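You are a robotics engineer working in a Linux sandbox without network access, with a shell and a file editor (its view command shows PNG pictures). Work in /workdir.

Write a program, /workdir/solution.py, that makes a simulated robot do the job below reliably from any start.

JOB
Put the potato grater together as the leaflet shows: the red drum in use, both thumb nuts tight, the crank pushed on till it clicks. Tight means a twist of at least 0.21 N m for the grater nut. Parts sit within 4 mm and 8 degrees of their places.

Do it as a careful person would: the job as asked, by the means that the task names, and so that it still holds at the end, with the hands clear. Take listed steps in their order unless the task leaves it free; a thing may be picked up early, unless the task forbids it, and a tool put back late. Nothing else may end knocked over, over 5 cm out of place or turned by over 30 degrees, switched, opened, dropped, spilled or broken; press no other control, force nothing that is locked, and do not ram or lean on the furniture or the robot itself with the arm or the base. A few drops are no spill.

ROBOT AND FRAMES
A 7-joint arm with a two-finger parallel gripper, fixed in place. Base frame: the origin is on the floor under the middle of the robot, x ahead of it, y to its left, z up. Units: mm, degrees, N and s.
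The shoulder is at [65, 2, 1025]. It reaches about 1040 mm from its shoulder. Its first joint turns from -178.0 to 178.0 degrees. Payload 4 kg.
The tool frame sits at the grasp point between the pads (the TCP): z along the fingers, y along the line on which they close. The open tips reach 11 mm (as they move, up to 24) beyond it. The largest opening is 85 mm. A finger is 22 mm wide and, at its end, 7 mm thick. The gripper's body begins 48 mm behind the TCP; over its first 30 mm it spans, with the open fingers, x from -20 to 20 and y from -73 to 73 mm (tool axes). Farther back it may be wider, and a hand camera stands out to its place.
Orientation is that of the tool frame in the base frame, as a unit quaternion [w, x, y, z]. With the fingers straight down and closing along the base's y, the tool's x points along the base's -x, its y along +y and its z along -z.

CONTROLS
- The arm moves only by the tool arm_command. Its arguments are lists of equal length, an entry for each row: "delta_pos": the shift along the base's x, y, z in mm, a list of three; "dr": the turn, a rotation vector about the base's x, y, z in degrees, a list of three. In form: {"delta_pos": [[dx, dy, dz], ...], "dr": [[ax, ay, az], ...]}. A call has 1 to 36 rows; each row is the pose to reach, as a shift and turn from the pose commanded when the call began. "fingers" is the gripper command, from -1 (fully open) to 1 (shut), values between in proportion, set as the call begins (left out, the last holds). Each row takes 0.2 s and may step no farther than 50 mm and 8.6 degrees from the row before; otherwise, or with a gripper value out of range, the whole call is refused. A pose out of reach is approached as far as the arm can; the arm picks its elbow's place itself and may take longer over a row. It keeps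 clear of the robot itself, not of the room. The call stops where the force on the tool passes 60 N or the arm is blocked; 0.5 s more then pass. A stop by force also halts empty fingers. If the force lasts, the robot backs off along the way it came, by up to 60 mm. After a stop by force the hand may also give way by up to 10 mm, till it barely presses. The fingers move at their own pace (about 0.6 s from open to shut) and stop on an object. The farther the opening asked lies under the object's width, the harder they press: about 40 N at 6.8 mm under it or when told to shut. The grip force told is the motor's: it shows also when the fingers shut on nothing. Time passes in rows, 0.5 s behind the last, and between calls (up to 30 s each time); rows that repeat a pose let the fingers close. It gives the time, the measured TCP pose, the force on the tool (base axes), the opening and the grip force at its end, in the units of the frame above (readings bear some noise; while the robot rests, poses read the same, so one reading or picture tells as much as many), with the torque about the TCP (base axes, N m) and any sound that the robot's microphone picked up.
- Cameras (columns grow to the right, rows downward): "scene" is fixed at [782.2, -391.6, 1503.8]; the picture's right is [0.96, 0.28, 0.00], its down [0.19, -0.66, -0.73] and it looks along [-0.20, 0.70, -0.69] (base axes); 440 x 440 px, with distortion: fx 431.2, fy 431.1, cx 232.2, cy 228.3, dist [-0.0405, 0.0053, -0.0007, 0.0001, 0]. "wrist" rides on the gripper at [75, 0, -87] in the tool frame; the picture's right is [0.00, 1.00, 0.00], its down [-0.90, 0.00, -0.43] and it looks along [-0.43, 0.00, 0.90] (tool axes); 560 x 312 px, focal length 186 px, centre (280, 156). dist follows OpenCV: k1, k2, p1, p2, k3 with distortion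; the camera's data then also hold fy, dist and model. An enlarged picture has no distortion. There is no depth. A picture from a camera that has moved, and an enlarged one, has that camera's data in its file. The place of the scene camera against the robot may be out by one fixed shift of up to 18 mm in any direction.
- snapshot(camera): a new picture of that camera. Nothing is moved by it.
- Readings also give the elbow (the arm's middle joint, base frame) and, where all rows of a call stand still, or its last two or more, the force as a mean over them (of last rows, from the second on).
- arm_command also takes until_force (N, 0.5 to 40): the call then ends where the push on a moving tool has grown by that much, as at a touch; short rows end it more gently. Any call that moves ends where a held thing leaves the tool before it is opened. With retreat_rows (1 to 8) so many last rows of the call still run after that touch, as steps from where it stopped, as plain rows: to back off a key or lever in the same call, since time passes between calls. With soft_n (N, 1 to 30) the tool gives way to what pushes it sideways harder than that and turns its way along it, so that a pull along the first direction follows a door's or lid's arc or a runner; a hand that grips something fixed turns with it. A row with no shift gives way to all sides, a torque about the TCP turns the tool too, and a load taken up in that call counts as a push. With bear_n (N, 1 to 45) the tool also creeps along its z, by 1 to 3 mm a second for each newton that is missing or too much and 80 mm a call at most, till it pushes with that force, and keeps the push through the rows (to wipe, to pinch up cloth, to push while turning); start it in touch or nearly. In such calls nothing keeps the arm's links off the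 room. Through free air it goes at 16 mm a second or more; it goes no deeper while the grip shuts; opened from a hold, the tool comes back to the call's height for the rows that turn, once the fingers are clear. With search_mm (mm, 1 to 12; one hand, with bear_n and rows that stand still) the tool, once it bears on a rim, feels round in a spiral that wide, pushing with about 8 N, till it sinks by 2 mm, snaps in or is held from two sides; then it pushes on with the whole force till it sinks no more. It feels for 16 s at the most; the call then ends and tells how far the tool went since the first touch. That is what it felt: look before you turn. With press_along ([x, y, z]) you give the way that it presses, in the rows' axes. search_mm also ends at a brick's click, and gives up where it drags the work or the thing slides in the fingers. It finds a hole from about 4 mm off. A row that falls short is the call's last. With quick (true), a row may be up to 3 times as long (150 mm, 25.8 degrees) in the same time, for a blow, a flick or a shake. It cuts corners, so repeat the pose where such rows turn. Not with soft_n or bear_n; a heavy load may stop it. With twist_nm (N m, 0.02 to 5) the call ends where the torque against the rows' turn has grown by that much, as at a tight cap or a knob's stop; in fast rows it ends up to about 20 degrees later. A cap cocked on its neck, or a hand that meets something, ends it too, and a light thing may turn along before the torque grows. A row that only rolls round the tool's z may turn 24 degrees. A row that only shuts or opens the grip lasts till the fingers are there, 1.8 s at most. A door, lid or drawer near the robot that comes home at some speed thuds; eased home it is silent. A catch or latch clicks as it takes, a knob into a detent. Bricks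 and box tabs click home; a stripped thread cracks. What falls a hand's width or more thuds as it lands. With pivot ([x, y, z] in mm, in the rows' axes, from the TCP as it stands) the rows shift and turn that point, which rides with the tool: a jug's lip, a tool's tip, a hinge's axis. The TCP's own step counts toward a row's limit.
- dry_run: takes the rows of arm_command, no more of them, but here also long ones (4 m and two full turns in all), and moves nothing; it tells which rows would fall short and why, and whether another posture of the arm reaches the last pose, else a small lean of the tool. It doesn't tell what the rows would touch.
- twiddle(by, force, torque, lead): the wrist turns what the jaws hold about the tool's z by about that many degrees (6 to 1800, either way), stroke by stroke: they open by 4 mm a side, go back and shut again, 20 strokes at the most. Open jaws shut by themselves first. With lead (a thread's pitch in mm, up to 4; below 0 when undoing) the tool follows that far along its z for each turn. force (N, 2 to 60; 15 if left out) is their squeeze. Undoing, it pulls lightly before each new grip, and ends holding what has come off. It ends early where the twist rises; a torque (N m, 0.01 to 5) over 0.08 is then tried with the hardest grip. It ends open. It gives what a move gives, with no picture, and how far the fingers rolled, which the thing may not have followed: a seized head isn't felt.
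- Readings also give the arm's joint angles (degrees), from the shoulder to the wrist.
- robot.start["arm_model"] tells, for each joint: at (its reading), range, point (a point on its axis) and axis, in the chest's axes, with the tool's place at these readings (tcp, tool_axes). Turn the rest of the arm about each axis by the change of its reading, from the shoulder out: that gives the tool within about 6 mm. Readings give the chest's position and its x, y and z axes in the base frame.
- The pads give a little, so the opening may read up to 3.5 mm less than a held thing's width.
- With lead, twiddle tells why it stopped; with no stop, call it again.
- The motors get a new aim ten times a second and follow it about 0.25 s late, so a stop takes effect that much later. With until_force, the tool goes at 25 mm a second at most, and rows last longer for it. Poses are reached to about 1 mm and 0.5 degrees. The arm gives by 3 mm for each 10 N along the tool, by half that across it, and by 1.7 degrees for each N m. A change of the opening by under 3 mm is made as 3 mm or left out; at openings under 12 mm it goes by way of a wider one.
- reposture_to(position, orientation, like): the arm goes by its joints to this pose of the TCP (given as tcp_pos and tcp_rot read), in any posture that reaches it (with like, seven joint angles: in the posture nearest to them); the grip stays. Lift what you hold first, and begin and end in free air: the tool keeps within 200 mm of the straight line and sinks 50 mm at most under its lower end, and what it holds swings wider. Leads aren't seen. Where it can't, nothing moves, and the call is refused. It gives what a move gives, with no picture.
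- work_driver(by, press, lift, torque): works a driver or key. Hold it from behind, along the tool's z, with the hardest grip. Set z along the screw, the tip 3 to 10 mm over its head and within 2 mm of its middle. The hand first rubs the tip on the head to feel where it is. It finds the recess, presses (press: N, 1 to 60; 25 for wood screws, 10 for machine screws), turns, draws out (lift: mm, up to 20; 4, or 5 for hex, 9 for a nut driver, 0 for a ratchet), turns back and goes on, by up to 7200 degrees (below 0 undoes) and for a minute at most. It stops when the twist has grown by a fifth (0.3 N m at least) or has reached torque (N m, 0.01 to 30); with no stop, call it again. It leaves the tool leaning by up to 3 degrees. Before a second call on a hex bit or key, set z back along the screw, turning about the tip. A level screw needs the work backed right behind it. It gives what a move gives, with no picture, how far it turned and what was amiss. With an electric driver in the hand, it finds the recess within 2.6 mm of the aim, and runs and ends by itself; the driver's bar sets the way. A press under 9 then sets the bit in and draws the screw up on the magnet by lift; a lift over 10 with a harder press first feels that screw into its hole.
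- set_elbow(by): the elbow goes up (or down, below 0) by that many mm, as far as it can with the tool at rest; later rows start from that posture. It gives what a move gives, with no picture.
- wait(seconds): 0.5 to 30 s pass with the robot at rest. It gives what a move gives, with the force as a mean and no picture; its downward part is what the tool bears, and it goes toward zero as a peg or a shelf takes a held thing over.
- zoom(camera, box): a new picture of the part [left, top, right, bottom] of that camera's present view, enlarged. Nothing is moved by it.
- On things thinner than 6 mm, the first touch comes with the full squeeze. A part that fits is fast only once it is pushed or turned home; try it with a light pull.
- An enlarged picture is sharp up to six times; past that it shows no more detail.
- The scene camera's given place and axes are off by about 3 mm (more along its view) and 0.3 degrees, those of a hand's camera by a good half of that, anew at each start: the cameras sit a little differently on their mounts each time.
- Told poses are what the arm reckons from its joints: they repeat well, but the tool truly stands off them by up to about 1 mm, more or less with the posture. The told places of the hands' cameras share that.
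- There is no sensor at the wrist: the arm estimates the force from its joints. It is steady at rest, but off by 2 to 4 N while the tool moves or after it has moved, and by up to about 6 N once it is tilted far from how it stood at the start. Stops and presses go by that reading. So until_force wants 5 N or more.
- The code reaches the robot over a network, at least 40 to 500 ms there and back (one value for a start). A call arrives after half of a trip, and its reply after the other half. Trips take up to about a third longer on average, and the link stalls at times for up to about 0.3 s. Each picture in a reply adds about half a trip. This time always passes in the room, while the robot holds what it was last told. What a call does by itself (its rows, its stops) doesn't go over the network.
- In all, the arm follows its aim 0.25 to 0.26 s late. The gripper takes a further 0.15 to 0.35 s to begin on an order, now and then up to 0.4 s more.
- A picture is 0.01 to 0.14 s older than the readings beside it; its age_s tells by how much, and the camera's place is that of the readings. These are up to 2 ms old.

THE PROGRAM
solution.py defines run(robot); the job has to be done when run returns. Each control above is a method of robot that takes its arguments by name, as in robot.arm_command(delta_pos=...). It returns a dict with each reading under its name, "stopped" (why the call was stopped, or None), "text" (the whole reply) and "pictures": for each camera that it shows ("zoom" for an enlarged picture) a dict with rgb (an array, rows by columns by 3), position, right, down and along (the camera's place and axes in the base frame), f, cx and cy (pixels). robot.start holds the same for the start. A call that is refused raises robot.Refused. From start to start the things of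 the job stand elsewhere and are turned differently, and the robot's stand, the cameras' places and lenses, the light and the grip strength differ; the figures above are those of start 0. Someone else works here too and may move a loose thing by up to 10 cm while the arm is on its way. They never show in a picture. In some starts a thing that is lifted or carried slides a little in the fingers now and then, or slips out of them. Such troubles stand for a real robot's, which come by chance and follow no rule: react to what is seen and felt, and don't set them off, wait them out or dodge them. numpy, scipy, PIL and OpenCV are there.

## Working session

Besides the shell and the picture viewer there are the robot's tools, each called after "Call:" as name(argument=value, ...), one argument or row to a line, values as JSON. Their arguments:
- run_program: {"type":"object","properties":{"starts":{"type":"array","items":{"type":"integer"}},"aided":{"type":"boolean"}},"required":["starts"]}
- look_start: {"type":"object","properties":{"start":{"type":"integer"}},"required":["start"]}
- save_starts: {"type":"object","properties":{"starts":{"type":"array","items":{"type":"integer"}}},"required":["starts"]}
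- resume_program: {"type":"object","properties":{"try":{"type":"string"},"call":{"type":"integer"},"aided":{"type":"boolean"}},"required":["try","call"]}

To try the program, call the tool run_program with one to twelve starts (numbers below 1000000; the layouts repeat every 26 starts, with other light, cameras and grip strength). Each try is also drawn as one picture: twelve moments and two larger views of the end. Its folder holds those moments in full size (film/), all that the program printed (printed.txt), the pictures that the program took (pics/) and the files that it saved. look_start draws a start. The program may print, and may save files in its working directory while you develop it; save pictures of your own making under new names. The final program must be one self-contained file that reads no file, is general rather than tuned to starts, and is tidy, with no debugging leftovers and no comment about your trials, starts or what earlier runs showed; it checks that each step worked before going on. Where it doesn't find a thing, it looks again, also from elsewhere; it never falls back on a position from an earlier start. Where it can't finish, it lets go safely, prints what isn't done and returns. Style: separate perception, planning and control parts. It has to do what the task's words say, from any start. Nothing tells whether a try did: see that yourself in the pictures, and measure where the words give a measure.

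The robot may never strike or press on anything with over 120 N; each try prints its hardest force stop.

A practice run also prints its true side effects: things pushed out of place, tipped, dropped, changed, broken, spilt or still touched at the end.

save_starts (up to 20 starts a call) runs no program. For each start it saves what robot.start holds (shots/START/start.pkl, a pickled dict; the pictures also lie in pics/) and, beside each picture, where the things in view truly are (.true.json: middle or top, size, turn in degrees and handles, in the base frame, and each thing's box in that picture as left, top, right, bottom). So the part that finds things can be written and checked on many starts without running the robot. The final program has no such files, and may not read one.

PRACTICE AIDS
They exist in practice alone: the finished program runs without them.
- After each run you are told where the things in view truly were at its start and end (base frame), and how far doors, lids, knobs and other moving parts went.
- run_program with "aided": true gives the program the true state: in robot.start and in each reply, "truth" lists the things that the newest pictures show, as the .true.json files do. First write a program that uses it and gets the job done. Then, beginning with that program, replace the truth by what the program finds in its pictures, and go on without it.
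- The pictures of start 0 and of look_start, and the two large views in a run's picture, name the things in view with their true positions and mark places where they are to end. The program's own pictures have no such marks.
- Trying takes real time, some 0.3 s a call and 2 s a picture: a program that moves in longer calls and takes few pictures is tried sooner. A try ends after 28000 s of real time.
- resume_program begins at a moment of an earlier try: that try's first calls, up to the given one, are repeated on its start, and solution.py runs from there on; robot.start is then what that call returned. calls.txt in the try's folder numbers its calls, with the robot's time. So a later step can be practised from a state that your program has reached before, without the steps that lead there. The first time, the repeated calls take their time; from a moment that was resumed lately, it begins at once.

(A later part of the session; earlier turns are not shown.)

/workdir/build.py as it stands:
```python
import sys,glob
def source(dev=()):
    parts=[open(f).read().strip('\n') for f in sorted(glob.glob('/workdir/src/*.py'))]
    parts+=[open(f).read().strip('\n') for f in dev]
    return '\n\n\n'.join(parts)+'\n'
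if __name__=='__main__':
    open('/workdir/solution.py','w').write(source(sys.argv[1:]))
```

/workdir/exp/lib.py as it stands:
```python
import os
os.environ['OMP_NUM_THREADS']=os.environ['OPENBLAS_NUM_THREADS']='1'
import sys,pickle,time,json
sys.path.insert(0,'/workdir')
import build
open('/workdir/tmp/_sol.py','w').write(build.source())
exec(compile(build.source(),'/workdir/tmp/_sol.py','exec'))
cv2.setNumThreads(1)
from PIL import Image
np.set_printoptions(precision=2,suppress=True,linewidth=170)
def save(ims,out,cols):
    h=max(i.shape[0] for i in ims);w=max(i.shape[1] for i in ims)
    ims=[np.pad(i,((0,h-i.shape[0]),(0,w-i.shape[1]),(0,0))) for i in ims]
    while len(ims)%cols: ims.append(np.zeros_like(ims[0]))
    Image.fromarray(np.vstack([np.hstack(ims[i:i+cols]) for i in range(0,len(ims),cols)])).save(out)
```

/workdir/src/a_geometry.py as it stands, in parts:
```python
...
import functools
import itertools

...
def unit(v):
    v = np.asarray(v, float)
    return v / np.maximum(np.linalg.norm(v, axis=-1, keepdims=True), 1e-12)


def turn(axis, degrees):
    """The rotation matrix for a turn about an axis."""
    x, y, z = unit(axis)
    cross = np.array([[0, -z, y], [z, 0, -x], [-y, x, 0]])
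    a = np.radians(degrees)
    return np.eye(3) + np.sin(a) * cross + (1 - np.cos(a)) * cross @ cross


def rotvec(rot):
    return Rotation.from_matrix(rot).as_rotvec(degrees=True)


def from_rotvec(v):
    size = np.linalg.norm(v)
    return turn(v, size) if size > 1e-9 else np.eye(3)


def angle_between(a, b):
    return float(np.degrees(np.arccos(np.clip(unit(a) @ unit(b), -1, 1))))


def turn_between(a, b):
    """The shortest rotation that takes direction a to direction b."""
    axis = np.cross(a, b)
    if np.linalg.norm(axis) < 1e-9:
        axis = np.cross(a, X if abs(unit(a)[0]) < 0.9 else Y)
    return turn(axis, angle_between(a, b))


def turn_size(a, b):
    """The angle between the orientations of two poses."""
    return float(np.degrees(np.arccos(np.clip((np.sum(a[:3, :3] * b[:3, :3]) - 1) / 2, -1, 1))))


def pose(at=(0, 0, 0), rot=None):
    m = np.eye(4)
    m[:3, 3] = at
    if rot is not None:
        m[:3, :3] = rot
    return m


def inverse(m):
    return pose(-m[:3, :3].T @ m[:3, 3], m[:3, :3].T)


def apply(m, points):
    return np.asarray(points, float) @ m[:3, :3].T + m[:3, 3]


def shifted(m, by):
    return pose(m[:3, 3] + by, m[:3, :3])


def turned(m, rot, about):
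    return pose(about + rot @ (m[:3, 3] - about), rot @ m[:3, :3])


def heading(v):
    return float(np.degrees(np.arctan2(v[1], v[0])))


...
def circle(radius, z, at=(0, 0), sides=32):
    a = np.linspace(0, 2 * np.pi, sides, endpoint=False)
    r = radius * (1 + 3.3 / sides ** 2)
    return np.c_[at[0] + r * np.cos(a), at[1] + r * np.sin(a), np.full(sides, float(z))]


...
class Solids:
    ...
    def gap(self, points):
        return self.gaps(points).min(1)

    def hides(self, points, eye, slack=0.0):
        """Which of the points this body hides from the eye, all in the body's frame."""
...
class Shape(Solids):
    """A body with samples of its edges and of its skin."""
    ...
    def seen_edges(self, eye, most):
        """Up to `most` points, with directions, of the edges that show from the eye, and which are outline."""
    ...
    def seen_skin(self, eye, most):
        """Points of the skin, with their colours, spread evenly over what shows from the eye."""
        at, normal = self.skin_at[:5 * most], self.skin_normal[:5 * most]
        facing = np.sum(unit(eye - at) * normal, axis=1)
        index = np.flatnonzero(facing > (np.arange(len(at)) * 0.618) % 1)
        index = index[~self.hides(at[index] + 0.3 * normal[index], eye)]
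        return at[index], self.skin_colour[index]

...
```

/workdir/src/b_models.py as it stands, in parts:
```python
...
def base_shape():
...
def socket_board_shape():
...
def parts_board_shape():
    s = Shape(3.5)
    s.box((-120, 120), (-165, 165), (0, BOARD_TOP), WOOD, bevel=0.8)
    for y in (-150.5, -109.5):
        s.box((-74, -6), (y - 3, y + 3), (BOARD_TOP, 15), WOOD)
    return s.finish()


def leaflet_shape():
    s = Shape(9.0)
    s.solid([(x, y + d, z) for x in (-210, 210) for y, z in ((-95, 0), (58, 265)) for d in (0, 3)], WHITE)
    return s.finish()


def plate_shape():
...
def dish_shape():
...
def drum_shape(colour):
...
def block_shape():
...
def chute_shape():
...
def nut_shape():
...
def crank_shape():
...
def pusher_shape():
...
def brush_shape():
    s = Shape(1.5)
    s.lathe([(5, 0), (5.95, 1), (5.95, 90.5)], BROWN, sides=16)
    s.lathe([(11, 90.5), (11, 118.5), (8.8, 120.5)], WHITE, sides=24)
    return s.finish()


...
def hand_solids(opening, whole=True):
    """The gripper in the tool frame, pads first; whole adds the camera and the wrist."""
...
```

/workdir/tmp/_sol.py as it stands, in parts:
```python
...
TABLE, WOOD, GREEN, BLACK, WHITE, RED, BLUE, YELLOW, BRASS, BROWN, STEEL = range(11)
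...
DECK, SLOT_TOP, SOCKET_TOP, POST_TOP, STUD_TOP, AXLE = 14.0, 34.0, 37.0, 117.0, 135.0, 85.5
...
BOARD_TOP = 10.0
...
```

```bash
cd /workdir && cat > exp/colours.py <<'EOF'
exec(open('/workdir/exp/lib.py').read())
SH={'grater base':base_shape(),'side plate':plate_shape(),'bearing block':block_shape(),'fine drum':drum_shape(YELLOW),'medium drum':drum_shape(BLUE),'coarse drum':drum_shape(RED),'catch dish':dish_shape(),'feed chute':chute_shape(),'potato pusher':pusher_shape(),'drum brush':brush_shape(),'grater nut':nut_shape(),'grater crank':crank_shape(),'parts board':parts_board_shape(),'socket board':socket_board_shape()}
def tpose(t):
    R=turn(Z,t['yaw'])
    if t['name']=='coarse drum': R=turn(Z,t['yaw']+90)@turn(Y,90)
    elif t['tilt']>1: return None
    return pose(np.array(t['centre'])-R@SH[t['name']].middle,R)
def stitch(t):
    a=[x['rgb'].astype(np.float32) for x in t]
    g=lambda p,q:np.median((p.sum(-1)+3)/(q.sum(-1)+3))
    k=np.array([1,g(a[0][-1],a[1][0]),g(a[0][:,-1],a[2][:,0]),0]);k[3]=k[2]*g(a[2][-1],a[3][0]);k/=np.exp(np.log(k).mean())
    a=[x*y for x,y in zip(a,k)]
    return dict(t[0],rgb=np.vstack([np.hstack([a[0],a[2]]),np.hstack([a[1],a[3]])]).clip(0,255).astype(np.uint8))
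if __name__=='__main__':
  out=[]
  for n in range(12):
    views,truth=pickle.load(open(f'runs/006_start{n}/data.pkl','rb'))
    T=[(t['name'],tpose(t)) for t in {str(t['centre']):t for t in truth}.values() if t['name'] in SH]
    T=[(a,b) for a,b in T if b is not None];rows=[]
    for tiles,rd in views:
        p=stitch(tiles);C=pose(p['position'],np.c_[p['right'],p['down'],p['along']]);im=cv2.GaussianBlur(p['rgb'],(0,0),1)
        tool=pose(rd['tcp_pos'],Rotation.from_quat(np.roll(rd['tcp_rot'],-1)).as_matrix())
        items=[(apply(M,P),c) for nm,M in T for P,c in [SH[nm].seen_skin(apply(inverse(M),C[:3,3]),300)]]
        B=[M for nm,M in T if nm=='grater base'][0]
        P=apply(B,circle(165,0,sides=200));items.append((P[np.hypot(P[:,0],P[:,1])>400],np.zeros((np.hypot(P[:,0],P[:,1])>400).sum(),int)))
        P=np.vstack([i[0] for i in items]);c=np.concatenate([i[1] for i in items])
        P2=P+unit(C[:3,3]-P)*1
        for S,M in [(SH[nm],M) for nm,M in T]+[(hand_solids(85,False),tool)]:
            ok=~S.hides(apply(inverse(M),P2),apply(inverse(M),C[:3,3]));P,P2,c=P[ok],P2[ok],c[ok]
        q=apply(inverse(C),P);u=(q[:,:2]/q[:,2:]*p['f']+[p['cx'],p['cy']]).astype(int);ok=(q[:,2]>0)&(u>0).all(1)&(u<[1120,624]).all(1)
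        rows.append(np.c_[im[u[ok,1],u[ok,0]],c[ok]])
    rows=np.vstack(rows).astype(float);tb=rows[rows[:,3]==0,:3];tb=tb[tb[:,1]>tb[:,0]*.98];ref=np.median(tb,0)
    print(n,ref,np.median(rows[rows[:,3]==WOOD,:3],0),np.median(rows[rows[:,3]==WHITE,:3],0),np.median(rows[rows[:,3]==GREEN,:3],0))
    out.append((rows,ref))
  pickle.dump(out,open('tmp/col.pkl','wb'))
  cols=[(120,200,120),(255,150,60),(0,120,0),(0,0,0),(200,200,255),(255,0,0),(0,0,255),(255,255,0),(160,130,0),(120,40,20),(255,0,255)]
  ims=[np.full((600,600,3),235,np.uint8) for _ in range(3)]
  A=np.vstack([np.c_[r[:,:3]*np.array([110,125,100])/ref,r[:,3]] for r,ref in out]);rng=np.random.default_rng(0)
  A=np.vstack([A[A[:,3]==k][rng.permutation((A[:,3]==k).sum())[:2000]] for k in range(10)]);A=A[rng.permutation(len(A))]
  L=np.log(A[:,:3]+10);F=np.c_[L[:,0]-L[:,1],L[:,2]-L[:,1],L[:,1]]
  for f,k in zip(F,A[:,3].astype(int)):
    a,b,c=int(200+f[0]*230),int(150-f[1]*200),int((5.7-f[2])*180)
    cv2.circle(ims[0],(a,b),1,cols[k],-1);cv2.circle(ims[1],(a,c),1,cols[k],-1);cv2.circle(ims[2],(600-b,c),1,cols[k],-1)
  save(ims,'tmp/a.png',3)
EOF
python3 exp/colours.py
```

```text
0 [137. 140. 112.] [194. 132.  78.] [206. 177. 144.] [ 74. 101.  69.]
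1 [151. 152. 126.] [209. 143.  89.] [206. 174. 140.] [101. 129.  96.]
2 [115. 116.  90.] [150. 102.  59.] [155. 132. 102.] [67. 91. 62.]
3 [123. 122.  94.] [171. 116.  67.] [176. 147. 112.] [ 83. 104.  71.]
4 [110. 127. 113.] [158. 123.  82.] [157. 150. 131.] [ 75. 108.  87.]
5 [118.5 127.  105. ] [161. 117.  73.] [156. 141. 117.] [ 81. 108.  81.]
6 [117. 120.  95.] [165. 113.  67.] [175.  149.5 122. ] [71. 94. 64.]
7 [110. 113.  96.] [154. 106.  67.] [148. 125. 106.] [63. 84. 61.]
8 [118. 119.  94.] [169. 115.  68.] [162.  134.5 105. ] [66. 88. 59.]
9 [102. 111.  95.] [142. 104.  68.] [129.5 115.   94. ] [71. 95. 74.]
10 [125.5 127.   99. ] [174. 120.  70.] [173. 141. 104.] [ 83. 106.  75.]
11 [113. 120. 103.] [154. 110.  73.] [165. 147. 127.] [73. 98. 76.]
```

View /workdir/tmp/a.png

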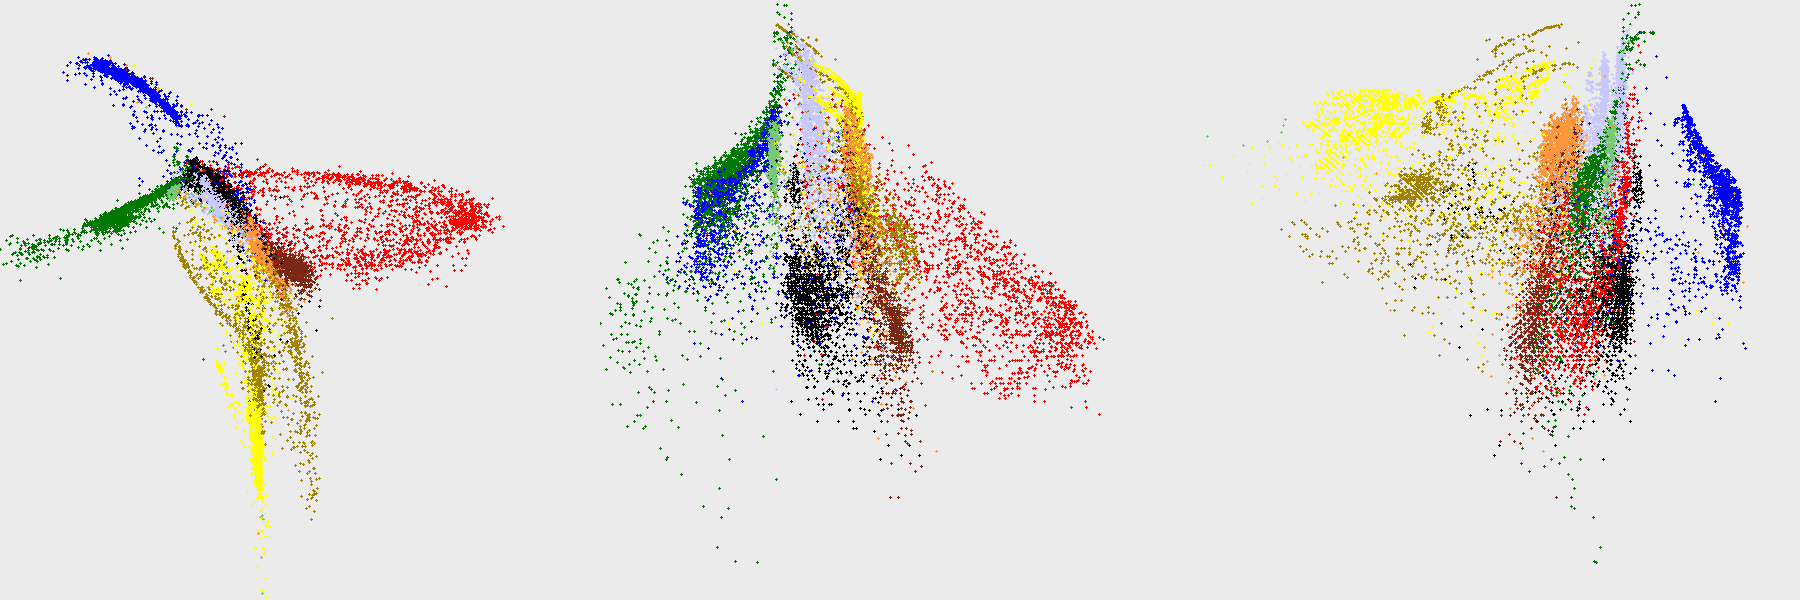

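```bash
cd /workdir && cat > exp/pal.py <<'EOF'
exec(open('/workdir/exp/lib.py').read())
from scipy.cluster.vq import kmeans2
out=pickle.load(open('tmp/col.pkl','rb'))
A=np.vstack([np.c_[r[:,:3]*np.array([110,125,100])/ref,r[:,3]] for r,ref in out])
def feat(c):
    s=c.sum(-1)+30;return np.stack([(c[...,0]-c[...,1])/s/.022,(c[...,2]-c[...,1])/s/.028,np.log(s)/.35],-1)
names='TABLE WOOD GREEN BLACK WHITE RED BLUE YELLOW BRASS BROWN'.split()
for k,n in enumerate((3,5,7,5,5,7,7,7,9,3)):
    c=A[A[:,3]==k,:3];c=c[np.random.default_rng(0).permutation(len(c))[:6000]];F=feat(c)
    m,l=kmeans2(F,n+3,minit='++',seed=1)
    print(names[k],[(tuple(np.median(c[l==j],0).round().astype(int).tolist()),round(100*(l==j).mean())) for j in np.argsort(-np.bincount(l))])
EOF
python3 exp/pal.py | tr -d ' '
```

```text
TABLE[((112,127,102),77),((94,106,84),20),((108,108,80),2),((149,125,79),1),((183,139,14),0),((75,97,123),0)]
WOOD[((159,122,72),31),((172,136,87),27),((145,107,59),14),((89,66,36),9),((126,100,66),8),((86,57,24),7),((90,90,73),3),((46,76,116),1)]
GREEN[((63,96,65),23),((76,107,78),20),((54,88,58),14),((88,114,87),14),((113,134,108),9),((181,199,176),7),((12,37,19),5),((23,47,27),4),((42,58,38),3),((45,51,35),1)]
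BLACK[((46,44,37),28),((49,51,43),24),((55,48,37),17),((52,42,26),10),((94,73,44),8),((91,94,85),7),((44,30,14),3),((98,77,29),3)]
WHITE[((187,182,156),24),((186,176,135),21),((138,126,92),16),((129,126,103),15),((106,90,59),9),((94,72,42),6),((85,78,58),5),((183,194,165),5)]
RED[((129,48,29),14),((138,39,25),13),((121,39,22),11),((96,42,21),11),((115,83,56),10),((145,36,22),10),((155,69,56),9),((120,107,89),8),((106,58,30),8),((155,88,76),7)]
BLUE[((64,94,140),25),((113,131,163),15),((83,107,148),15),((55,88,139),15),((35,59,93),12),((89,70,50),6),((72,66,62),4),((45,55,69),4),((68,79,76),2),((61,69,57),2)]
YELLOW[((187,144,32),22),((199,152,26),18),((156,118,17),18),((209,169,79),10),((183,178,98),9),((196,154,49),8),((113,87,38),6),((178,160,45),4),((99,70,17),3),((104,106,83),2)]
BRASS[((122,93,21),31),((153,118,38),16),((123,92,48),9),((106,71,27),6),((108,68,19),6),((207,214,113),6),((100,60,10),5),((116,68,6),5),((205,178,74),5),((84,73,31),4),((74,81,57),4),((118,80,18),3)]
BROWN[((61,36,15),33),((64,40,18),29),((80,56,29),17),((130,99,62),15),((37,20,6),5),((57,75,111),1)]
```

```bash
cd /workdir && cat > src/c_kinds.py <<'EOF'
@dataclass
class Grip:
    """A way to pinch a part, in its own frame. The fingers may swing about the line on which they close."""
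    at: tuple
    across: np.ndarray
    width: float
    toward: np.ndarray
    swings: tuple
    depths: tuple
    cost: float = 0.0


@dataclass
class Kind:
    """spin: so many turns about z leave it the same (0: round). rests: its axes that may point up."""
    shape: Shape
    colour: int
    spin: int
    rests: tuple
    grips: tuple = ()

    @functools.cached_property
    def twins(self):
        """The turns that leave it the same, a round thing's in steps."""
        return [pose(rot=turn(Z, a)) for a in np.arange(0, 360, 360 / (self.spin or 24))]

    def apart(self, a, b):
        """How far two of its poses lie apart, in mm and degrees."""
        degrees = min(turn_size(a @ twin, b) for twin in self.twins) if self.spin else angle_between(a[:3, 2], b[:3, 2])
        return float(np.linalg.norm(apply(a, self.shape.middle) - apply(b, self.shape.middle))), degrees


@dataclass(eq=False)
class Thing:
    name: str
    kind: Kind
    pose: np.ndarray = None

    @property
    def shape(self):
        return self.kind.shape

    @property
    def middle(self):
        return apply(self.pose, self.shape.middle)


def make_kinds():
    return {
        "base": Kind(base_shape(), GREEN, 1, (Z,)),
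        "socket board": Kind(socket_board_shape(), WOOD, 1, (Z,)),
        "parts board": Kind(parts_board_shape(), WOOD, 1, (Z,)),
        "leaflet": Kind(leaflet_shape(), WHITE, 1, (Z,)),
        "red drum": Kind(drum_shape(RED), RED, 0, (X, Z, -Z)),
        "blue drum": Kind(drum_shape(BLUE), BLUE, 0, (Z, X, -Z)),
        "yellow drum": Kind(drum_shape(YELLOW), YELLOW, 0, (Z, X, -Z)),
        "chute": Kind(chute_shape(), WHITE, 2, (Z, -Z)),
        "dish": Kind(dish_shape(), WHITE, 2, (Z, -Z, X, Y)),
        "plate": Kind(plate_shape(), BLACK, 2, (Z, X, Y)),
        "brush": Kind(brush_shape(), WHITE, 0, (Z, X)),
        "crank": Kind(crank_shape(), BLACK, 1, (Y, -Y, Z, -Z)),
        "pusher": Kind(pusher_shape(), WOOD, 2, (Z, X, Y, -Z)),
        "nut": Kind(nut_shape(), BLACK, 0, (Z, -Z, X)),
        "block": Kind(block_shape(), BRASS, 2, (Z, X, Y, -Z)),
    }
EOF
sed -i 's/^import itertools$/import itertools\nfrom dataclasses import dataclass/' src/a_geometry.py
cat > src/d_vision.py <<'EOF'
# ======================================================================================
# Perception
# ======================================================================================

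# Typical looks of each material, once the table top has been balanced to TABLE_TINT.
TABLE_TINT = np.array([110.0, 125.0, 100.0])
PALETTE = {
    TABLE: ((112, 127, 102), (80, 91, 72), (150, 167, 138)),
    WOOD: ((159, 122, 72), (172, 136, 87), (145, 107, 59), (95, 70, 38), (92, 62, 27), (205, 168, 116)),
    GREEN: ((63, 96, 65), (76, 107, 78), (50, 85, 55), (88, 114, 87), (12, 37, 19), (23, 47, 27), (113, 146, 112)),
    BLACK: ((46, 44, 37), (46, 49, 42), (55, 48, 37), (46, 37, 24), (24, 24, 20), (80, 83, 75)),
    WHITE: ((187, 182, 156), (186, 176, 135), (138, 126, 92), (129, 126, 103), (183, 194, 165), (235, 240, 210)),
    RED: ((138, 39, 25), (100, 36, 20), (155, 69, 56), (60, 20, 12), (165, 95, 80)),
    BLUE: ((60, 92, 140), (113, 131, 163), (83, 107, 148), (35, 59, 93), (45, 58, 78)),
    YELLOW: ((190, 146, 26), (156, 118, 17), (209, 169, 75), (190, 180, 90), (196, 154, 49), (99, 72, 14)),
    BRASS: ((122, 93, 21), (153, 118, 38), (106, 68, 17), (207, 214, 113), (110, 65, 7), (205, 178, 74),
            (70, 55, 14), (240, 240, 170), (200, 160, 40)),
    BROWN: ((61, 36, 15), (68, 44, 21), (37, 20, 6)),
}
EDGE_BINS = 8
CUBE_TURNS = Rotation.create_group("O").as_matrix()


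def colour_features(rgb):
    total = rgb.sum(-1) + 30
    return np.stack([(rgb[..., 0] - rgb[..., 1]) / total / 0.022, (rgb[..., 2] - rgb[..., 1]) / total / 0.028,
                     np.log(total) / 0.4], axis=-1)


@functools.lru_cache(maxsize=None)
def likeness_table():
    """For each colour, in 64 levels a channel, how much it looks like each material (0 to 1)."""
    levels = np.arange(2.0, 256, 4)
    colours = colour_features(np.stack(np.meshgrid(levels, levels, levels, indexing="ij"), -1).reshape(-1, 3))
    misfit = np.array([cKDTree(colour_features(np.array(PALETTE[c], float))).query(colours)[0] ** 2
                       for c in sorted(PALETTE)])
    likeness = np.exp(-0.4 * (misfit - np.minimum(0.85 * misfit.min(0), 9)))
    return np.vstack([likeness, np.zeros(len(colours))]).astype(np.float32)


def greenish(rgb):
    """Which pixels may show the table top or the base, whatever the cast of the light."""
    rgb = rgb.astype(np.float32) + 1
    green = 2 * rgb[..., 1] / (rgb[..., 0] + rgb[..., 2])
    return (green > 1.07) & (rgb[..., 1] > 0.93 * rgb[..., 0]) & (rgb[..., 1] > 45)


def stitch(tiles):
    """One picture from four enlarged quarters, listed by columns, with their exposures evened out."""
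    a, b, c, d = (tile["rgb"].astype(np.float32) for tile in tiles)

    def step(p, q):
        return np.median((p.sum(-1) + 3) / (q.sum(-1) + 3))

    right = step(a[:, -1], c[:, 0])
    gains = np.array([1, step(a[-1], b[0]), right, right * step(c[-1], d[0])])
    gains /= np.exp(np.log(gains).mean())
    whole = np.hstack([np.vstack([a * gains[0], b * gains[1]]), np.vstack([c * gains[2], d * gains[3]])])
    return dict(tiles[0], rgb=whole.clip(0, 255).astype(np.uint8))


def camera_pose(picture):
    axes = np.c_[picture["right"], picture["down"], picture["along"]]
    return pose(picture["position"], Rotation.from_matrix(axes).as_matrix())


class Camera:
    """What has been learnt of the wrist camera: its colour balance and how it sits on its mount."""

    def __init__(self):
        self.balance = np.ones(3)
        self.error = np.eye(4)

    def balance_on_table(self, pictures):
        pixels = np.vstack([p["rgb"][::3, ::3][greenish(p["rgb"][::3, ::3])] for p in pictures]).astype(float)
        features = colour_features(pixels)[:, :2]
        counts, rows, columns = np.histogram2d(*features.T, bins=60)
        row, column = np.unravel_index(ndimage.gaussian_filter(counts, 1.5).argmax(), counts.shape)
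        common = np.linalg.norm(features - (rows[row:row + 2].mean(), columns[column:column + 2].mean()), axis=1) < 0.8
        self.balance = TABLE_TINT / np.median(pixels[common], axis=0)


class View:
    """A picture of the wrist camera, with the pose and the opening of the hand at that time."""

    def __init__(self, picture, tool, opening, camera):
        self.rgb, self.focal = picture["rgb"], picture["f"]
        self.centre = np.array([picture["cx"] - 0.5, picture["cy"] - 0.5])
        self.height, self.width = self.rgb.shape[:2]
        self.told, self.tool, self.camera = camera_pose(picture), tool, camera
        self.hand = hand_solids(round(opening), whole=False)

    @property
    def pose(self):
        return self.told @ self.camera.error

    @property
    def eye(self):
        return self.pose[:3, 3]

    def project(self, points):
        local = apply(inverse(self.pose), points)
        depth = np.maximum(local[..., 2], 1.0)
        return local[..., :2] / depth[..., None] * self.focal + self.centre, depth

    def rays(self, pixels):
        return np.c_[(pixels - self.centre) / self.focal, np.ones(len(pixels))] @ self.pose[:3, :3].T

    def holds(self, pixels, margin=3):
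        return ((pixels > margin) & (pixels < (self.width - 1 - margin, self.height - 1 - margin))).all(-1)

    @functools.cached_property
    def tones(self):
        return cv2.GaussianBlur(np.sqrt((self.rgb * self.camera.balance).astype(np.float32) + 4), (0, 0), 0.8)

    @functools.cached_property
    def codes(self):
        """Each pixel's column in the likeness table."""
        levels = ((self.tones ** 2 - 4).clip(0, 255) // 4).astype(np.int32)
        return (levels[..., 0] * 64 + levels[..., 1]) * 64 + levels[..., 2]

    def likeness(self, colour):
        return likeness_table()[colour][self.codes]

    @functools.cached_property
    def edges(self):
        """Rows, columns and directions (radians) of the edge pixels."""
        smooth = cv2.GaussianBlur(self.tones, (0, 0), 0.8)
        dx, dy = (cv2.Sobel(smooth, cv2.CV_32F, *order) * (1000 / 8) for order in ((1, 0), (0, 1)))
        strongest = (dx * dx + dy * dy).argmax(2)[..., None]
        dx, dy = (np.take_along_axis(d, strongest, 2)[..., 0] for d in (dx, dy))
        rows, columns = np.nonzero(cv2.Canny(dx.astype(np.int16), dy.astype(np.int16), 65, 130, L2gradient=True))
        return rows, columns, np.arctan2(dy[rows, columns], dx[rows, columns]) + np.pi / 2

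    @functools.cached_property
    def edge_distances(self):
        """For each of some directions, every pixel's distance from an edge that runs about that way."""
        rows, columns, directions = self.edges
        maps = []
        for k in range(EDGE_BINS):
            near = np.abs(np.sin(directions - np.pi * k / EDGE_BINS)) < 0.33
            free = np.ones((self.height, self.width), np.uint8)
            free[rows[near], columns[near]] = 0
            maps.append((2 * cv2.distanceTransform(free, cv2.DIST_L2, 3)).clip(0, 255).astype(np.uint8))
        return np.array(maps).reshape(EDGE_BINS, -1)

    def paint(self, canvas, body, where, margin, lowest=-np.inf):
        """Draws the depths of a body's solids, where they are nearer than what the canvas has."""
        for hull in body.hulls:
            corners = apply(where, hull.points[hull.vertices])
            pixels, depth = self.project(corners)
            if corners[:, 2].max() < lowest or depth.min() < 15:
                continue
            pixels = pixels.clip(-9000, 9000).round().astype(np.int32)
            left, top = np.maximum(pixels.min(0) - margin, 0)
            right, bottom = np.maximum(pixels.max(0) + margin + 1, 0)
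            part = canvas[top:bottom, left:right]
            if part.size:
                outline, mask = cv2.convexHull(pixels) - (left, top), np.zeros(part.shape, np.uint8)
                cv2.fillConvexPoly(mask, outline.astype(np.int32), 1)
                cv2.polylines(mask, [outline.astype(np.int32)], True, 1, 2 * margin + 1)
                np.minimum(part, depth.mean(), out=part, where=mask > 0)

    def depths(self, things, lowest):
        """A rough depth picture of the hand and of those solids of the things that reach above a height."""
        canvas = np.full((self.height, self.width), np.inf, np.float32)
        self.paint(canvas, self.hand, self.tool, round(self.focal / 60))
        for thing in things:
            self.paint(canvas, thing.shape, thing.pose, 2, lowest)
        canvas[[0, -1]] = canvas[:, [0, -1]] = 0
        return canvas

    def shows(self, points, screens):
        """Which points are in the picture and hidden neither by the hand nor by one of the screens."""
        seen, eye = self.holds(self.project(points)[0]), self.eye
        for body, where, slack in [(self.hand, self.tool, 1.0)] + [(t.shape, t.pose, -0.3) for t in screens]:
            index = np.flatnonzero(seen)
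            toward = eye - points[index]
            middle = apply(where, body.middle) - points[index]
            share = np.clip(np.sum(middle * toward, axis=1) / np.sum(toward ** 2, axis=1), 0, 1)
            near = np.linalg.norm(middle - share[:, None] * toward, axis=1) < body.radius + 2
            if near.any():
                back = inverse(where)
                lifted = points[index[near]] + (0 if slack > 0 else 2) * unit(toward[near])
                seen[index[near]] = ~body.hides(apply(back, lifted), apply(back, eye), slack)
        return seen

    def match(self, shape, where, screens, span, slip):
        """Seeks the edges of a shape up to span mm to each side. Gives, for each edge point in sight,
        its place, the way in which moving it counts, how far it has to go (mm), the edge's strength
        (0 to 1) and the size of a pixel there."""
        at, along, _ = shape.seen_edges(apply(inverse(where), self.eye), 400)
        at, along = apply(where, at), along @ where[:3, :3].T
        seen = self.shows(at, screens)
        at, along = at[seen], along[seen]
        if len(at) < 6:
            return None
        pixels, depth = self.project(at + slip)
        run = unit(self.project(at + slip + 0.2 * along)[0] - pixels)
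        normal = np.c_[-run[:, 1], run[:, 0]]
        pixel_size = depth / self.focal
        reach = max(2.5, span / np.median(pixel_size))
        pace = 0.5 if reach < 8 else 1.0
        steps = np.arange(-np.ceil(reach / pace) - 2, np.ceil(reach / pace) + 3) * pace
        line = pixels[:, None] + normal[:, None] * steps[None, :, None]
        profile = sum(cv2.remap(self.tones, (line + k * run[:, None]).astype(np.float32), None, cv2.INTER_LINEAR,
                                borderMode=cv2.BORDER_REPLICATE) for k in (-2, 0, 2)) / 3
        slope = np.linalg.norm(profile[:, 2:] - profile[:, :-2], axis=2) / (2 * pace)
        before, here, after = slope[:, :-2], slope[:, 1:-1], slope[:, 2:]
        steps = steps[2:-2]
        merit = np.where((here >= after) & (here > before), np.sqrt(np.minimum(here, 0.8)), 0)
        best = np.arange(len(at)), (merit * np.exp(-0.8 * (steps / reach) ** 2)).argmax(1)
        bend = np.minimum(before[best] - 2 * here[best] + after[best], -1e-6)
        offset = steps[best[1]] + pace * np.clip((before[best] - after[best]) / (2 * bend), -1, 1)
        strength = np.clip((here[best] - 0.05) / 0.25, 0, 1) * (merit[best] > 0)
        sideways = -np.sum(normal * (pixels - self.centre), axis=1) / self.focal
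        return at, np.c_[normal, sideways] @ self.pose[:3, :3].T, offset * pixel_size, strength, pixel_size

    def colour_match(self, shape, where, screens):
        """How well each seen point of the skin has its colour."""
        at, colours = shape.seen_skin(apply(inverse(where), self.eye), 120)
        at, colours = apply(where, at[colours != STEEL]), colours[colours != STEEL]
        seen = self.shows(at, screens)
        columns, rows = self.project(at[seen])[0].round().astype(int).T
        return likeness_table()[colours[seen], self.codes[rows, columns]]


@dataclass
class Fit:
    """A pose with the shares of its edges and of its skin that the pictures bear out, and how much of it shows."""
    pose: np.ndarray
    edges: float
    colour: float
    shown: float

    @property
    def quality(self):
        return (0.65 * self.edges + 0.35 * self.colour) * min(1.0, self.shown / 0.35) ** 0.5


def refine(shape, start, views, screens, span=3.0, give=(10, 10, 10, 20, 20, 20), camera=None):
    """Fits a shape's pose to the edges in the views. give: how far the start may be off (mm, degrees).
    Each view may slip a little, as its told pose is not exact. With camera, the mount is fitted too."""
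    where, count = start, 12 + 2 * len(views)
    mount_give = np.array([1.5, 1.5, 1.5, 0.35, 0.35, 0.35]) if camera else np.full(6, 1e-4)
    stiffness = np.r_[give, mount_give, np.full(count - 12, 0.5 if len(views) > 1 else 1e-4)] ** -2.0
    state = np.zeros(count)
    if camera:
        state[6:12] = np.r_[camera.error[:3, 3], rotvec(camera.error[:3, :3])]
    spans = [span * 0.65 ** k for k in range(max(2, int(np.log(span / 0.6) / 0.43)) + 1)]
    for span in spans + [spans[-1]] * 2:
        middle, rows, found = apply(where, shape.middle), [], []
        for k, view in enumerate(views):
            axes, own = view.pose[:3, :3], slice(12 + 2 * k, 14 + 2 * k)
            match = view.match(shape, where, screens, span, axes[:, :2] @ state[own])
            if match:
                at, way = match[:2]
                row = np.zeros((len(at), count))
                row[:, :6] = np.c_[way, np.radians(np.cross(at - middle, way))]
                row[:, 6:12] = -np.c_[way @ axes, np.radians(np.cross(at - view.eye, way) @ axes)]
                row[:, own] = way @ axes[:, :2]
                rows.append(row)
                found.append(np.c_[match[2:]])
        if not rows:
            return Fit(where, 0.0, 0.0, 0.0)
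        rows, (offset, strength, pixel) = np.vstack(rows), np.vstack(found).T
        noise, step = np.hypot(0.7 * pixel, 0.15), np.zeros(count)
        for _ in range(5):
            rest = (offset - rows @ step) / np.maximum(noise, span / 3)
            weight = strength / (1 + rest ** 2) ** 2 / (2.5 * noise) ** 2
            step = np.linalg.solve(rows.T @ (rows * weight[:, None]) + np.diag(stiffness),
                                   rows.T @ (weight * offset) - stiffness * state)
        state += step
        where = shifted(turned(where, from_rotvec(step[3:6]), middle), step[:3])
        if camera:
            camera.error = pose(state[6:9], from_rotvec(state[9:12]))
    borne = np.sqrt(strength) * np.exp(-0.5 * ((offset - rows @ step) / (1.3 * noise)) ** 2)
    colours = np.concatenate([view.colour_match(shape, where, screens) for view in views])
    return Fit(where, float(borne.mean()), float(colours.sum() / (len(colours) + 1)), len(offset) / 400)


class Search:
    """Seeks a kind of thing in some views by trying many poses and breeding the best of them.
    A pose is kept as a rotation and the place of the shape's middle."""

    def __init__(self, kind, views, known, table, flat=False, anywhere=False):
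        self.kind, self.shape, self.views, self.known = kind, kind.shape, views, known
        self.table, self.flat, self.anywhere = table, flat, anywhere
        self.screens = [thing for thing in known if thing.shape.radius < 250]
        self.depths = [view.depths(self.screens, table + 17) for view in views]
        self.random = np.random.default_rng(len(views) + len(known))

    def scores(self, rots, places, blur):
        """How well each pose fits, from 0 to 1; edges count up to blur mm off."""
        points, along, colours = self.shape.sketches
        points, split = points - self.shape.middle.astype(np.float32)[:, None], Shape.SKETCH_EDGES
        sums = np.zeros((4, len(rots)))
        for view, depths in zip(self.views, self.depths):
            pixels, depth = view.project(places)
            index = np.flatnonzero(view.holds(pixels, -0.7 * self.shape.radius * view.focal / np.median(depth)) & (depth > 40))
            for chunk in np.array_split(index, len(index) // 2000 + 1):
                back = inverse(view.pose)
                rot, at = (back[:3, :3] @ rots[chunk]).astype(np.float32), apply(back, places[chunk]).astype(np.float32)
                side = ((at[:, None] @ rot)[:, 0] @ Shape.SIDES.T).argmin(1)
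                local, run = rot @ points[side] + at[..., None], rot @ along[side]
                z = np.maximum(local[:, 2], 1)
                x, y = local[:, 0] / z, local[:, 1] / z
                column = (x * view.focal + (view.centre[0] + 0.5)).clip(0, view.width - 1).astype(np.int32)
                row = (y * view.focal + (view.centre[1] + 0.5)).clip(0, view.height - 1).astype(np.int32)
                pixel = row * view.width + column
                seen = depths.ravel()[pixel] > z - 8
                angle = np.arctan2(run[:, 1] - y[:, :split] * run[:, 2], run[:, 0] - x[:, :split] * run[:, 2])
                bins = (angle * (EDGE_BINS / np.pi) + (EDGE_BINS + 0.5)).astype(np.int32) % EDGE_BINS
                reach = 2 * (blur * view.focal / z[:, :split] + 1)
                edges = np.maximum(1 - view.edge_distances[bins, pixel[:, :split]] / reach, 0)
                tinted = seen[:, split:] & (colours[side] != STEEL)
                likeness = likeness_table()[colours[side], view.codes.ravel()[pixel[:, split:]]]
                sums[:, chunk] += ((edges * seen[:, :split]).sum(1), seen[:, :split].sum(1),
                                   (likeness * tinted).sum(1), tinted.sum(1))
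        return sums[0] / (sums[1] + 0.4 * split) * (0.3 + 0.7 * sums[2] / (sums[3] + 2))

    def orientations(self, count):
        """Random orientations: most of them near the ways in which it can rest, the first way most often."""
        rests = np.array([turn_between(up, Z) for up in self.kind.rests])
        pick = self.random.integers(0, len(rests), count) * (self.random.random(count) < 0.6)
        lean = self.random.normal(size=(count, 3)) * self.random.choice((0, 0, 8, 15, 30), (count, 1)) * (not self.flat)
        yaw = np.outer(self.random.uniform(0, 360, count), Z)
        return (Rotation.from_rotvec(lean, degrees=True) * Rotation.from_rotvec(yaw, degrees=True)).as_matrix() @ rests[pick]

    def settle(self, rots, places):
        """Keeps the poses above the table and, unless it may be anywhere, on it or on a board."""
        under = (rots[:, 2] @ (self.shape.corners - self.shape.middle).T).min(1)
        most = 200 if self.anywhere else 3 if self.flat else DECK + 2
        places[:, 2] = np.clip(places[:, 2], self.table - 3 - under, self.table + most - under)
        return rots, places

    def seeds(self, count):
        """Poses that put a bit of its skin on a pixel of its colour, beside an edge that no known thing explains."""
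        rots, places = [], []
        skin = self.shape.skin_at[self.shape.skin_colour == self.kind.colour] - self.shape.middle
        for view in self.views:
            free = np.isinf(view.depths(self.known, self.table + 17))
            edgy = view.edge_distances.min(0).reshape(free.shape) < 2 * (2 + view.focal / 150)
            votes = np.cumsum((view.likeness(self.kind.colour) ** 2 * (free & edgy)).ravel(), dtype=float)
            if votes[-1] < 20:
                continue
            n = count // len(self.views)
            pixel = np.searchsorted(votes, self.random.uniform(0, votes[-1], n))
            rays, rot = view.rays(np.c_[pixel % view.width, pixel // view.width]), self.orientations(n)
            spot = (rot @ skin[self.random.integers(0, len(skin), n), :, None])[..., 0]
            under = (rot[:, 2] @ (self.shape.corners - self.shape.middle).T).min(1)
            floor = self.random.choice((0, BOARD_TOP), n) * (not self.flat)
            if self.anywhere:
                floor = np.where(self.random.random(n) < 0.5, floor, self.random.uniform(0, 170, n))
            way = (self.table + floor - under + spot[:, 2] - view.eye[2]) / np.minimum(rays[:, 2], -1e-3)
            near = (way > 40) & (way < 800)
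            rots.append(rot[near])
            places.append((view.eye + rays * way[:, None] - spot)[near])
        return np.vstack(rots + [np.zeros((0, 3, 3))]), np.vstack(places + [np.zeros((0, 3))])

    def seeds_about(self, guess, spread, count):
        """Poses around a guess, with all its quarter turns among them."""
        rots = np.where(self.random.random((count, 1, 1)) < 0.5, guess[:3, :3],
                        guess[:3, :3] @ CUBE_TURNS[self.random.integers(0, 24, count)])
        rots = np.where(self.random.random((count, 1, 1)) < 0.6, rots, self.orientations(count))
        return self.vary(rots, np.tile(apply(guess, self.shape.middle), (count, 1)), spread)

    def vary(self, rots, places, size):
        count = len(rots)
        scale = size * self.random.choice((0.35, 1.0), (count, 1))
        spin = self.random.normal(size=(count, 3)) * scale * np.degrees(1.3 / self.shape.radius)
        shift = self.random.normal(size=(count, 3)) * scale * (1, 1, 0.6)
        spin[:, :2] *= (self.random.random((count, 1)) < 0.6) & (not self.flat)
        return self.settle(Rotation.from_rotvec(spin, degrees=True).as_matrix() @ rots, places + shift)

    def distinct(self, rots, places, scores, count, per_cell):
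        """The best poses, but only so many for one place and one way up."""
        order = np.argsort(-scores)[:40 * count]
        cell = max(20, self.shape.radius / 2)
        up = np.round(rots[order, 2] * 1.2)
        up = np.c_[np.abs(up[:, :2]) * bool(self.kind.spin), up[:, 2]] if self.kind.spin != 1 else np.round(rots[order, 0] * 1.2)
        taken, keep = {}, []
        for index, key in zip(order, map(tuple, np.c_[np.round(places[order, :2] / cell), up])):
            taken[key] = taken.get(key, 0) + 1
            if taken[key] <= per_cell:
                keep.append(index)
        return rots[keep[:count]], places[keep[:count]], scores[keep[:count]]

    def breed(self, rots, places):
        blur = np.clip(self.shape.radius / 7, 3.5, 14)
        scores = self.scores(rots, places, blur)
        for count, per_cell, brood in ((240, 6, 16), (160, 5, 20), (100, 4, 24), (70, 3, 30), (40, 2, 40), (24, 2, 50), (16, 1, 60)):
            rots, places, _ = self.distinct(rots, places, scores, count, per_cell)
            count = len(rots)
            young = self.vary(np.repeat(rots, brood, axis=0), np.repeat(places, brood, axis=0), 0.7 * blur)
            young[0][::brood], young[1][::brood] = rots, places
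            young[0][1::brood] = rots @ turn(Z, 180)
            young[1][1::brood] = places
            blur = max(0.82 * blur, 1.5)
            scores = self.scores(*young, blur)
            best = scores.reshape(count, brood).argmax(1) + np.arange(count) * brood
            rots, places, scores = young[0][best], young[1][best], scores[best]
        return self.distinct(rots, places, scores, 8, 1)

    def clashes(self, where):
        """Whether it would lie well inside a known thing."""
        points = apply(where, self.shape.skin_at[:300])
        inner = apply(where, self.shape.middle + 0.7 * (self.shape.skin_at[:300] - self.shape.middle))
        return any(max((t.shape.gap(apply(inverse(t.pose), p)) < -1).mean() for p in (points, inner)) > 0.25
                   for t in self.known if np.linalg.norm(t.middle - points[0]) < t.shape.radius + 2 * self.shape.radius)

    def best(self, guess=None, spread=8.0, allowed=None):
        """The best fit, or None: about a guess if one is given, else anywhere in the views."""
        rots, places = self.seeds(40000) if guess is None else self.seeds_about(guess, spread, 4000)
        if allowed:
            keep = allowed(places)
            rots, places = rots[keep], places[keep]
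        if not len(rots):
            return None
        rots, places, scores = self.breed(rots, places)
        give = (10, 10, 2, 0.1, 0.1, 20) if self.flat else (10, 10, 10, 20, 20, 20)
        starts = [pose(at - rot @ self.shape.middle, rot) for rot, at in zip(rots[scores > 0.6 * scores[0]], places)]
        fits = [refine(self.shape, start, self.views, self.screens, 2.5, give) for start in starts]
        return max((fit for fit in fits if not self.clashes(fit.pose)), key=lambda fit: fit.quality, default=None)
EOF
cat > exp/dbg.py <<'EOF'
def overlay(v,things,sc=1,col=(255,0,255)):
    im=cv2.resize(v.rgb,None,fx=sc,fy=sc,interpolation=cv2.INTER_CUBIC)
    for t in things:
        if t.pose is None: continue
        P=apply(t.pose,t.shape.seen_edges(apply(inverse(t.pose),v.eye),400)[0]);P=P[v.shows(P,[o for o in things if o is not t and o.pose is not None])]
        for u in v.project(P)[0]:
            x,y=((u+.5)*sc-.5).round().astype(int);im[y:y+1+(sc>1.5),x:x+1+(sc>1.5)]=col
    return im
def crop(v,t,size=240,pad=1.25):
    u=v.project(apply(t.pose,t.shape.corners))[0];c=(u.min(0)+u.max(0))/2;r=(u.max(0)-u.min(0)).max()/2*pad;sc=size/2/r
    im=cv2.warpAffine(v.rgb,np.array([[sc,0,size/2-c[0]*sc],[0,sc,size/2-c[1]*sc]]),(size,size),flags=cv2.INTER_CUBIC)
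    for u in v.project(apply(t.pose,t.shape.seen_edges(apply(inverse(t.pose),v.eye),250)[0]))[0]:
        x,y=((u-c)*sc+size/2).round().astype(int)
        if 0<=x<size-1 and 0<=y<size-1: im[y:y+1,x:x+1]=(0,255,255)
    return im
TRUE={'base':'grater base','plate':'side plate','block':'bearing block','yellow drum':'fine drum','blue drum':'medium drum','red drum':'coarse drum','dish':'catch dish','chute':'feed chute','pusher':'potato pusher','brush':'drum brush','nut':'grater nut','crank':'grater crank','parts board':'parts board','socket board':'socket board'}
def versus(kname,kind,M,truth):
    c=apply(M,kind.shape.middle);L=[t for t in truth if t['name']==TRUE.get(kname)]
    if not L: return None
    t=min(L,key=lambda t:np.linalg.norm(t['centre']-c));tilt=angle_between(M[:3,2],Z)
    per=360/max(kind.spin,1);dy=(heading(M[:3,0])-t['yaw']+per/2)%per-per/2 if kind.spin and t['tilt']<30 else 0
    return c-t['centre'],tilt-t['tilt'],dy,t['tilt']
def quat(q): return Rotation.from_quat(np.roll(q,-1)).as_matrix()
def load_survey(n):
    views,truth=pickle.load(open(f'/workdir/runs/006_start{n}/data.pkl','rb'))
    cam=Camera();pics=[stitch(t) for t,_ in views];cam.balance_on_table(pics)
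    truth=truth+json.load(open(f'/workdir/shots/{n}/pics/000_scene.true.json'))['things']
    return [View(p,pose(r['tcp_pos'],quat(r['tcp_rot'])),r['width'],cam) for p,(_,r) in zip(pics,views)],cam,truth
EOF
cat > exp/t2.py <<'EOF'
exec(open('/workdir/exp/lib.py').read());exec(open('/workdir/exp/dbg.py').read())
K=make_kinds()
for n in map(int,sys.argv[1:]):
    views,cam,truth=load_survey(n);known=[];print('start',n,TABLE_TINT/cam.balance);table=740
    for name in ['base','socket board','parts board','leaflet','red drum','blue drum','yellow drum','chute','dish','plate','plate','brush','crank','pusher','nut','nut','block','block']:
        t=time.time();flat=len(known)<4
        f=Search(K[name],views,known,table,flat=flat).best(allowed=lambda p:np.hypot(p[:,0]-65,p[:,1])<1100)
        if f is None: print(name,'NONE');continue
        if name=='base':
            f=refine(K[name].shape,f.pose,views,[],2,(10,10,5,.1,.1,20),cam);table=f.pose[2,3];print(cam.error[:3,3],rotvec(cam.error[:3,:3]),table)
        known.append(Thing(name,K[name],f.pose));v=versus(name,K[name],f.pose,truth)
        bad=v is None or np.abs(v[0]).max()>4 or abs(v[1])>8 or abs(v[2])>6
        if bad or len(sys.argv)==2: print(f'{name:13} q{f.quality:.2f} e{f.edges:.2f} c{f.colour:.2f} s{f.shown:.1f} {time.time()-t:.1f}s',v and (v[0].round(1),round(v[1]),round(v[2]),v[3]),'BAD' if bad and v else '')
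    print(' '.join(t.name[:3] for t in known) if 0 else '',end='')
    save([overlay(v,known)[:,100:1000] for v in views[1:5]],'tmp/a.png',2)
    pickle.dump([(t.name,t.pose) for t in known],open(f'tmp/world{n}.pkl','wb'))
EOF
python3 exp/t2.py 0
```

```text
start 0 [134. 136. 109.]
[-0.42 -0.22 -0.14] [ 0.06 -0.06 -0.14] 742.1319371058992
base          q0.88 e0.84 c0.95 s2.5 1.9s (array([0.7, 0.5, 2.6]), 0, 0, 0) 
socket board  q0.72 e0.74 c0.68 s2.6 1.2s (array([0.5, 1. , 0.7]), 0, 0, 0) 
parts board   q0.80 e0.79 c0.83 s2.0 1.0s (array([2.4, 0.3, 1.4]), 0, 0, 0) 
leaflet       q0.79 e0.98 c0.82 s0.3 1.0s None 
red drum      q0.78 e0.80 c0.76 s1.6 0.6s (array([ 0.7, -0. ,  1.5]), 1, 0, 90) 
blue drum     q0.86 e0.85 c0.88 s1.5 0.8s (array([0.3, 0.5, 2.4]), 0, 0, 0) 
yellow drum   q0.81 e0.81 c0.82 s1.1 0.7s (array([  0.6,   0.8, -17.5]), 179, 0, 0) BAD
chute         q0.87 e0.84 c0.93 s1.5 1.0s (array([1.4, 0.1, 2.3]), 0, 0, 0) 
dish          q0.84 e0.82 c0.88 s1.9 1.2s (array([0.1, 1.5, 2.3]), 177, 0, 0) BAD
plate         q0.92 e0.91 c0.92 s1.2 1.1s (array([0.2, 0.9, 2. ]), 0, 0, 0) 
plate         q0.89 e0.88 c0.92 s1.1 1.0s (array([0.1, 0.8, 1.8]), 0, 0, 0) 
brush         q0.77 e0.72 c0.86 s0.7 0.9s (array([1.4, 0.9, 3. ]), 1, 0, 0) 
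crank         q0.81 e0.81 c0.82 s1.3 1.0s (array([1.3, 1.3, 1.6]), 1, 0, 90) 
pusher        q0.84 e0.80 c0.92 s1.0 1.0s (array([1.3, 1.7, 1.4]), 1, 0, 15) 
nut           q0.84 e0.92 c0.70 s0.4 1.1s (array([ 3.7,  0.9, -0.7]), 2, 0, 0) 
nut           q0.83 e0.93 c0.64 s0.9 1.1s (array([1.6, 0. , 1. ]), 1, 0, 0) 
block         q0.77 e0.76 c0.80 s1.0 0.9s (array([ 0. , -1. ,  5.3]), 1, 0, 90) BAD
block         q0.77 e0.69 c0.93 s0.6 0.8s (array([2.1, 0.5, 0.9]), 2, 0, 0) 
```

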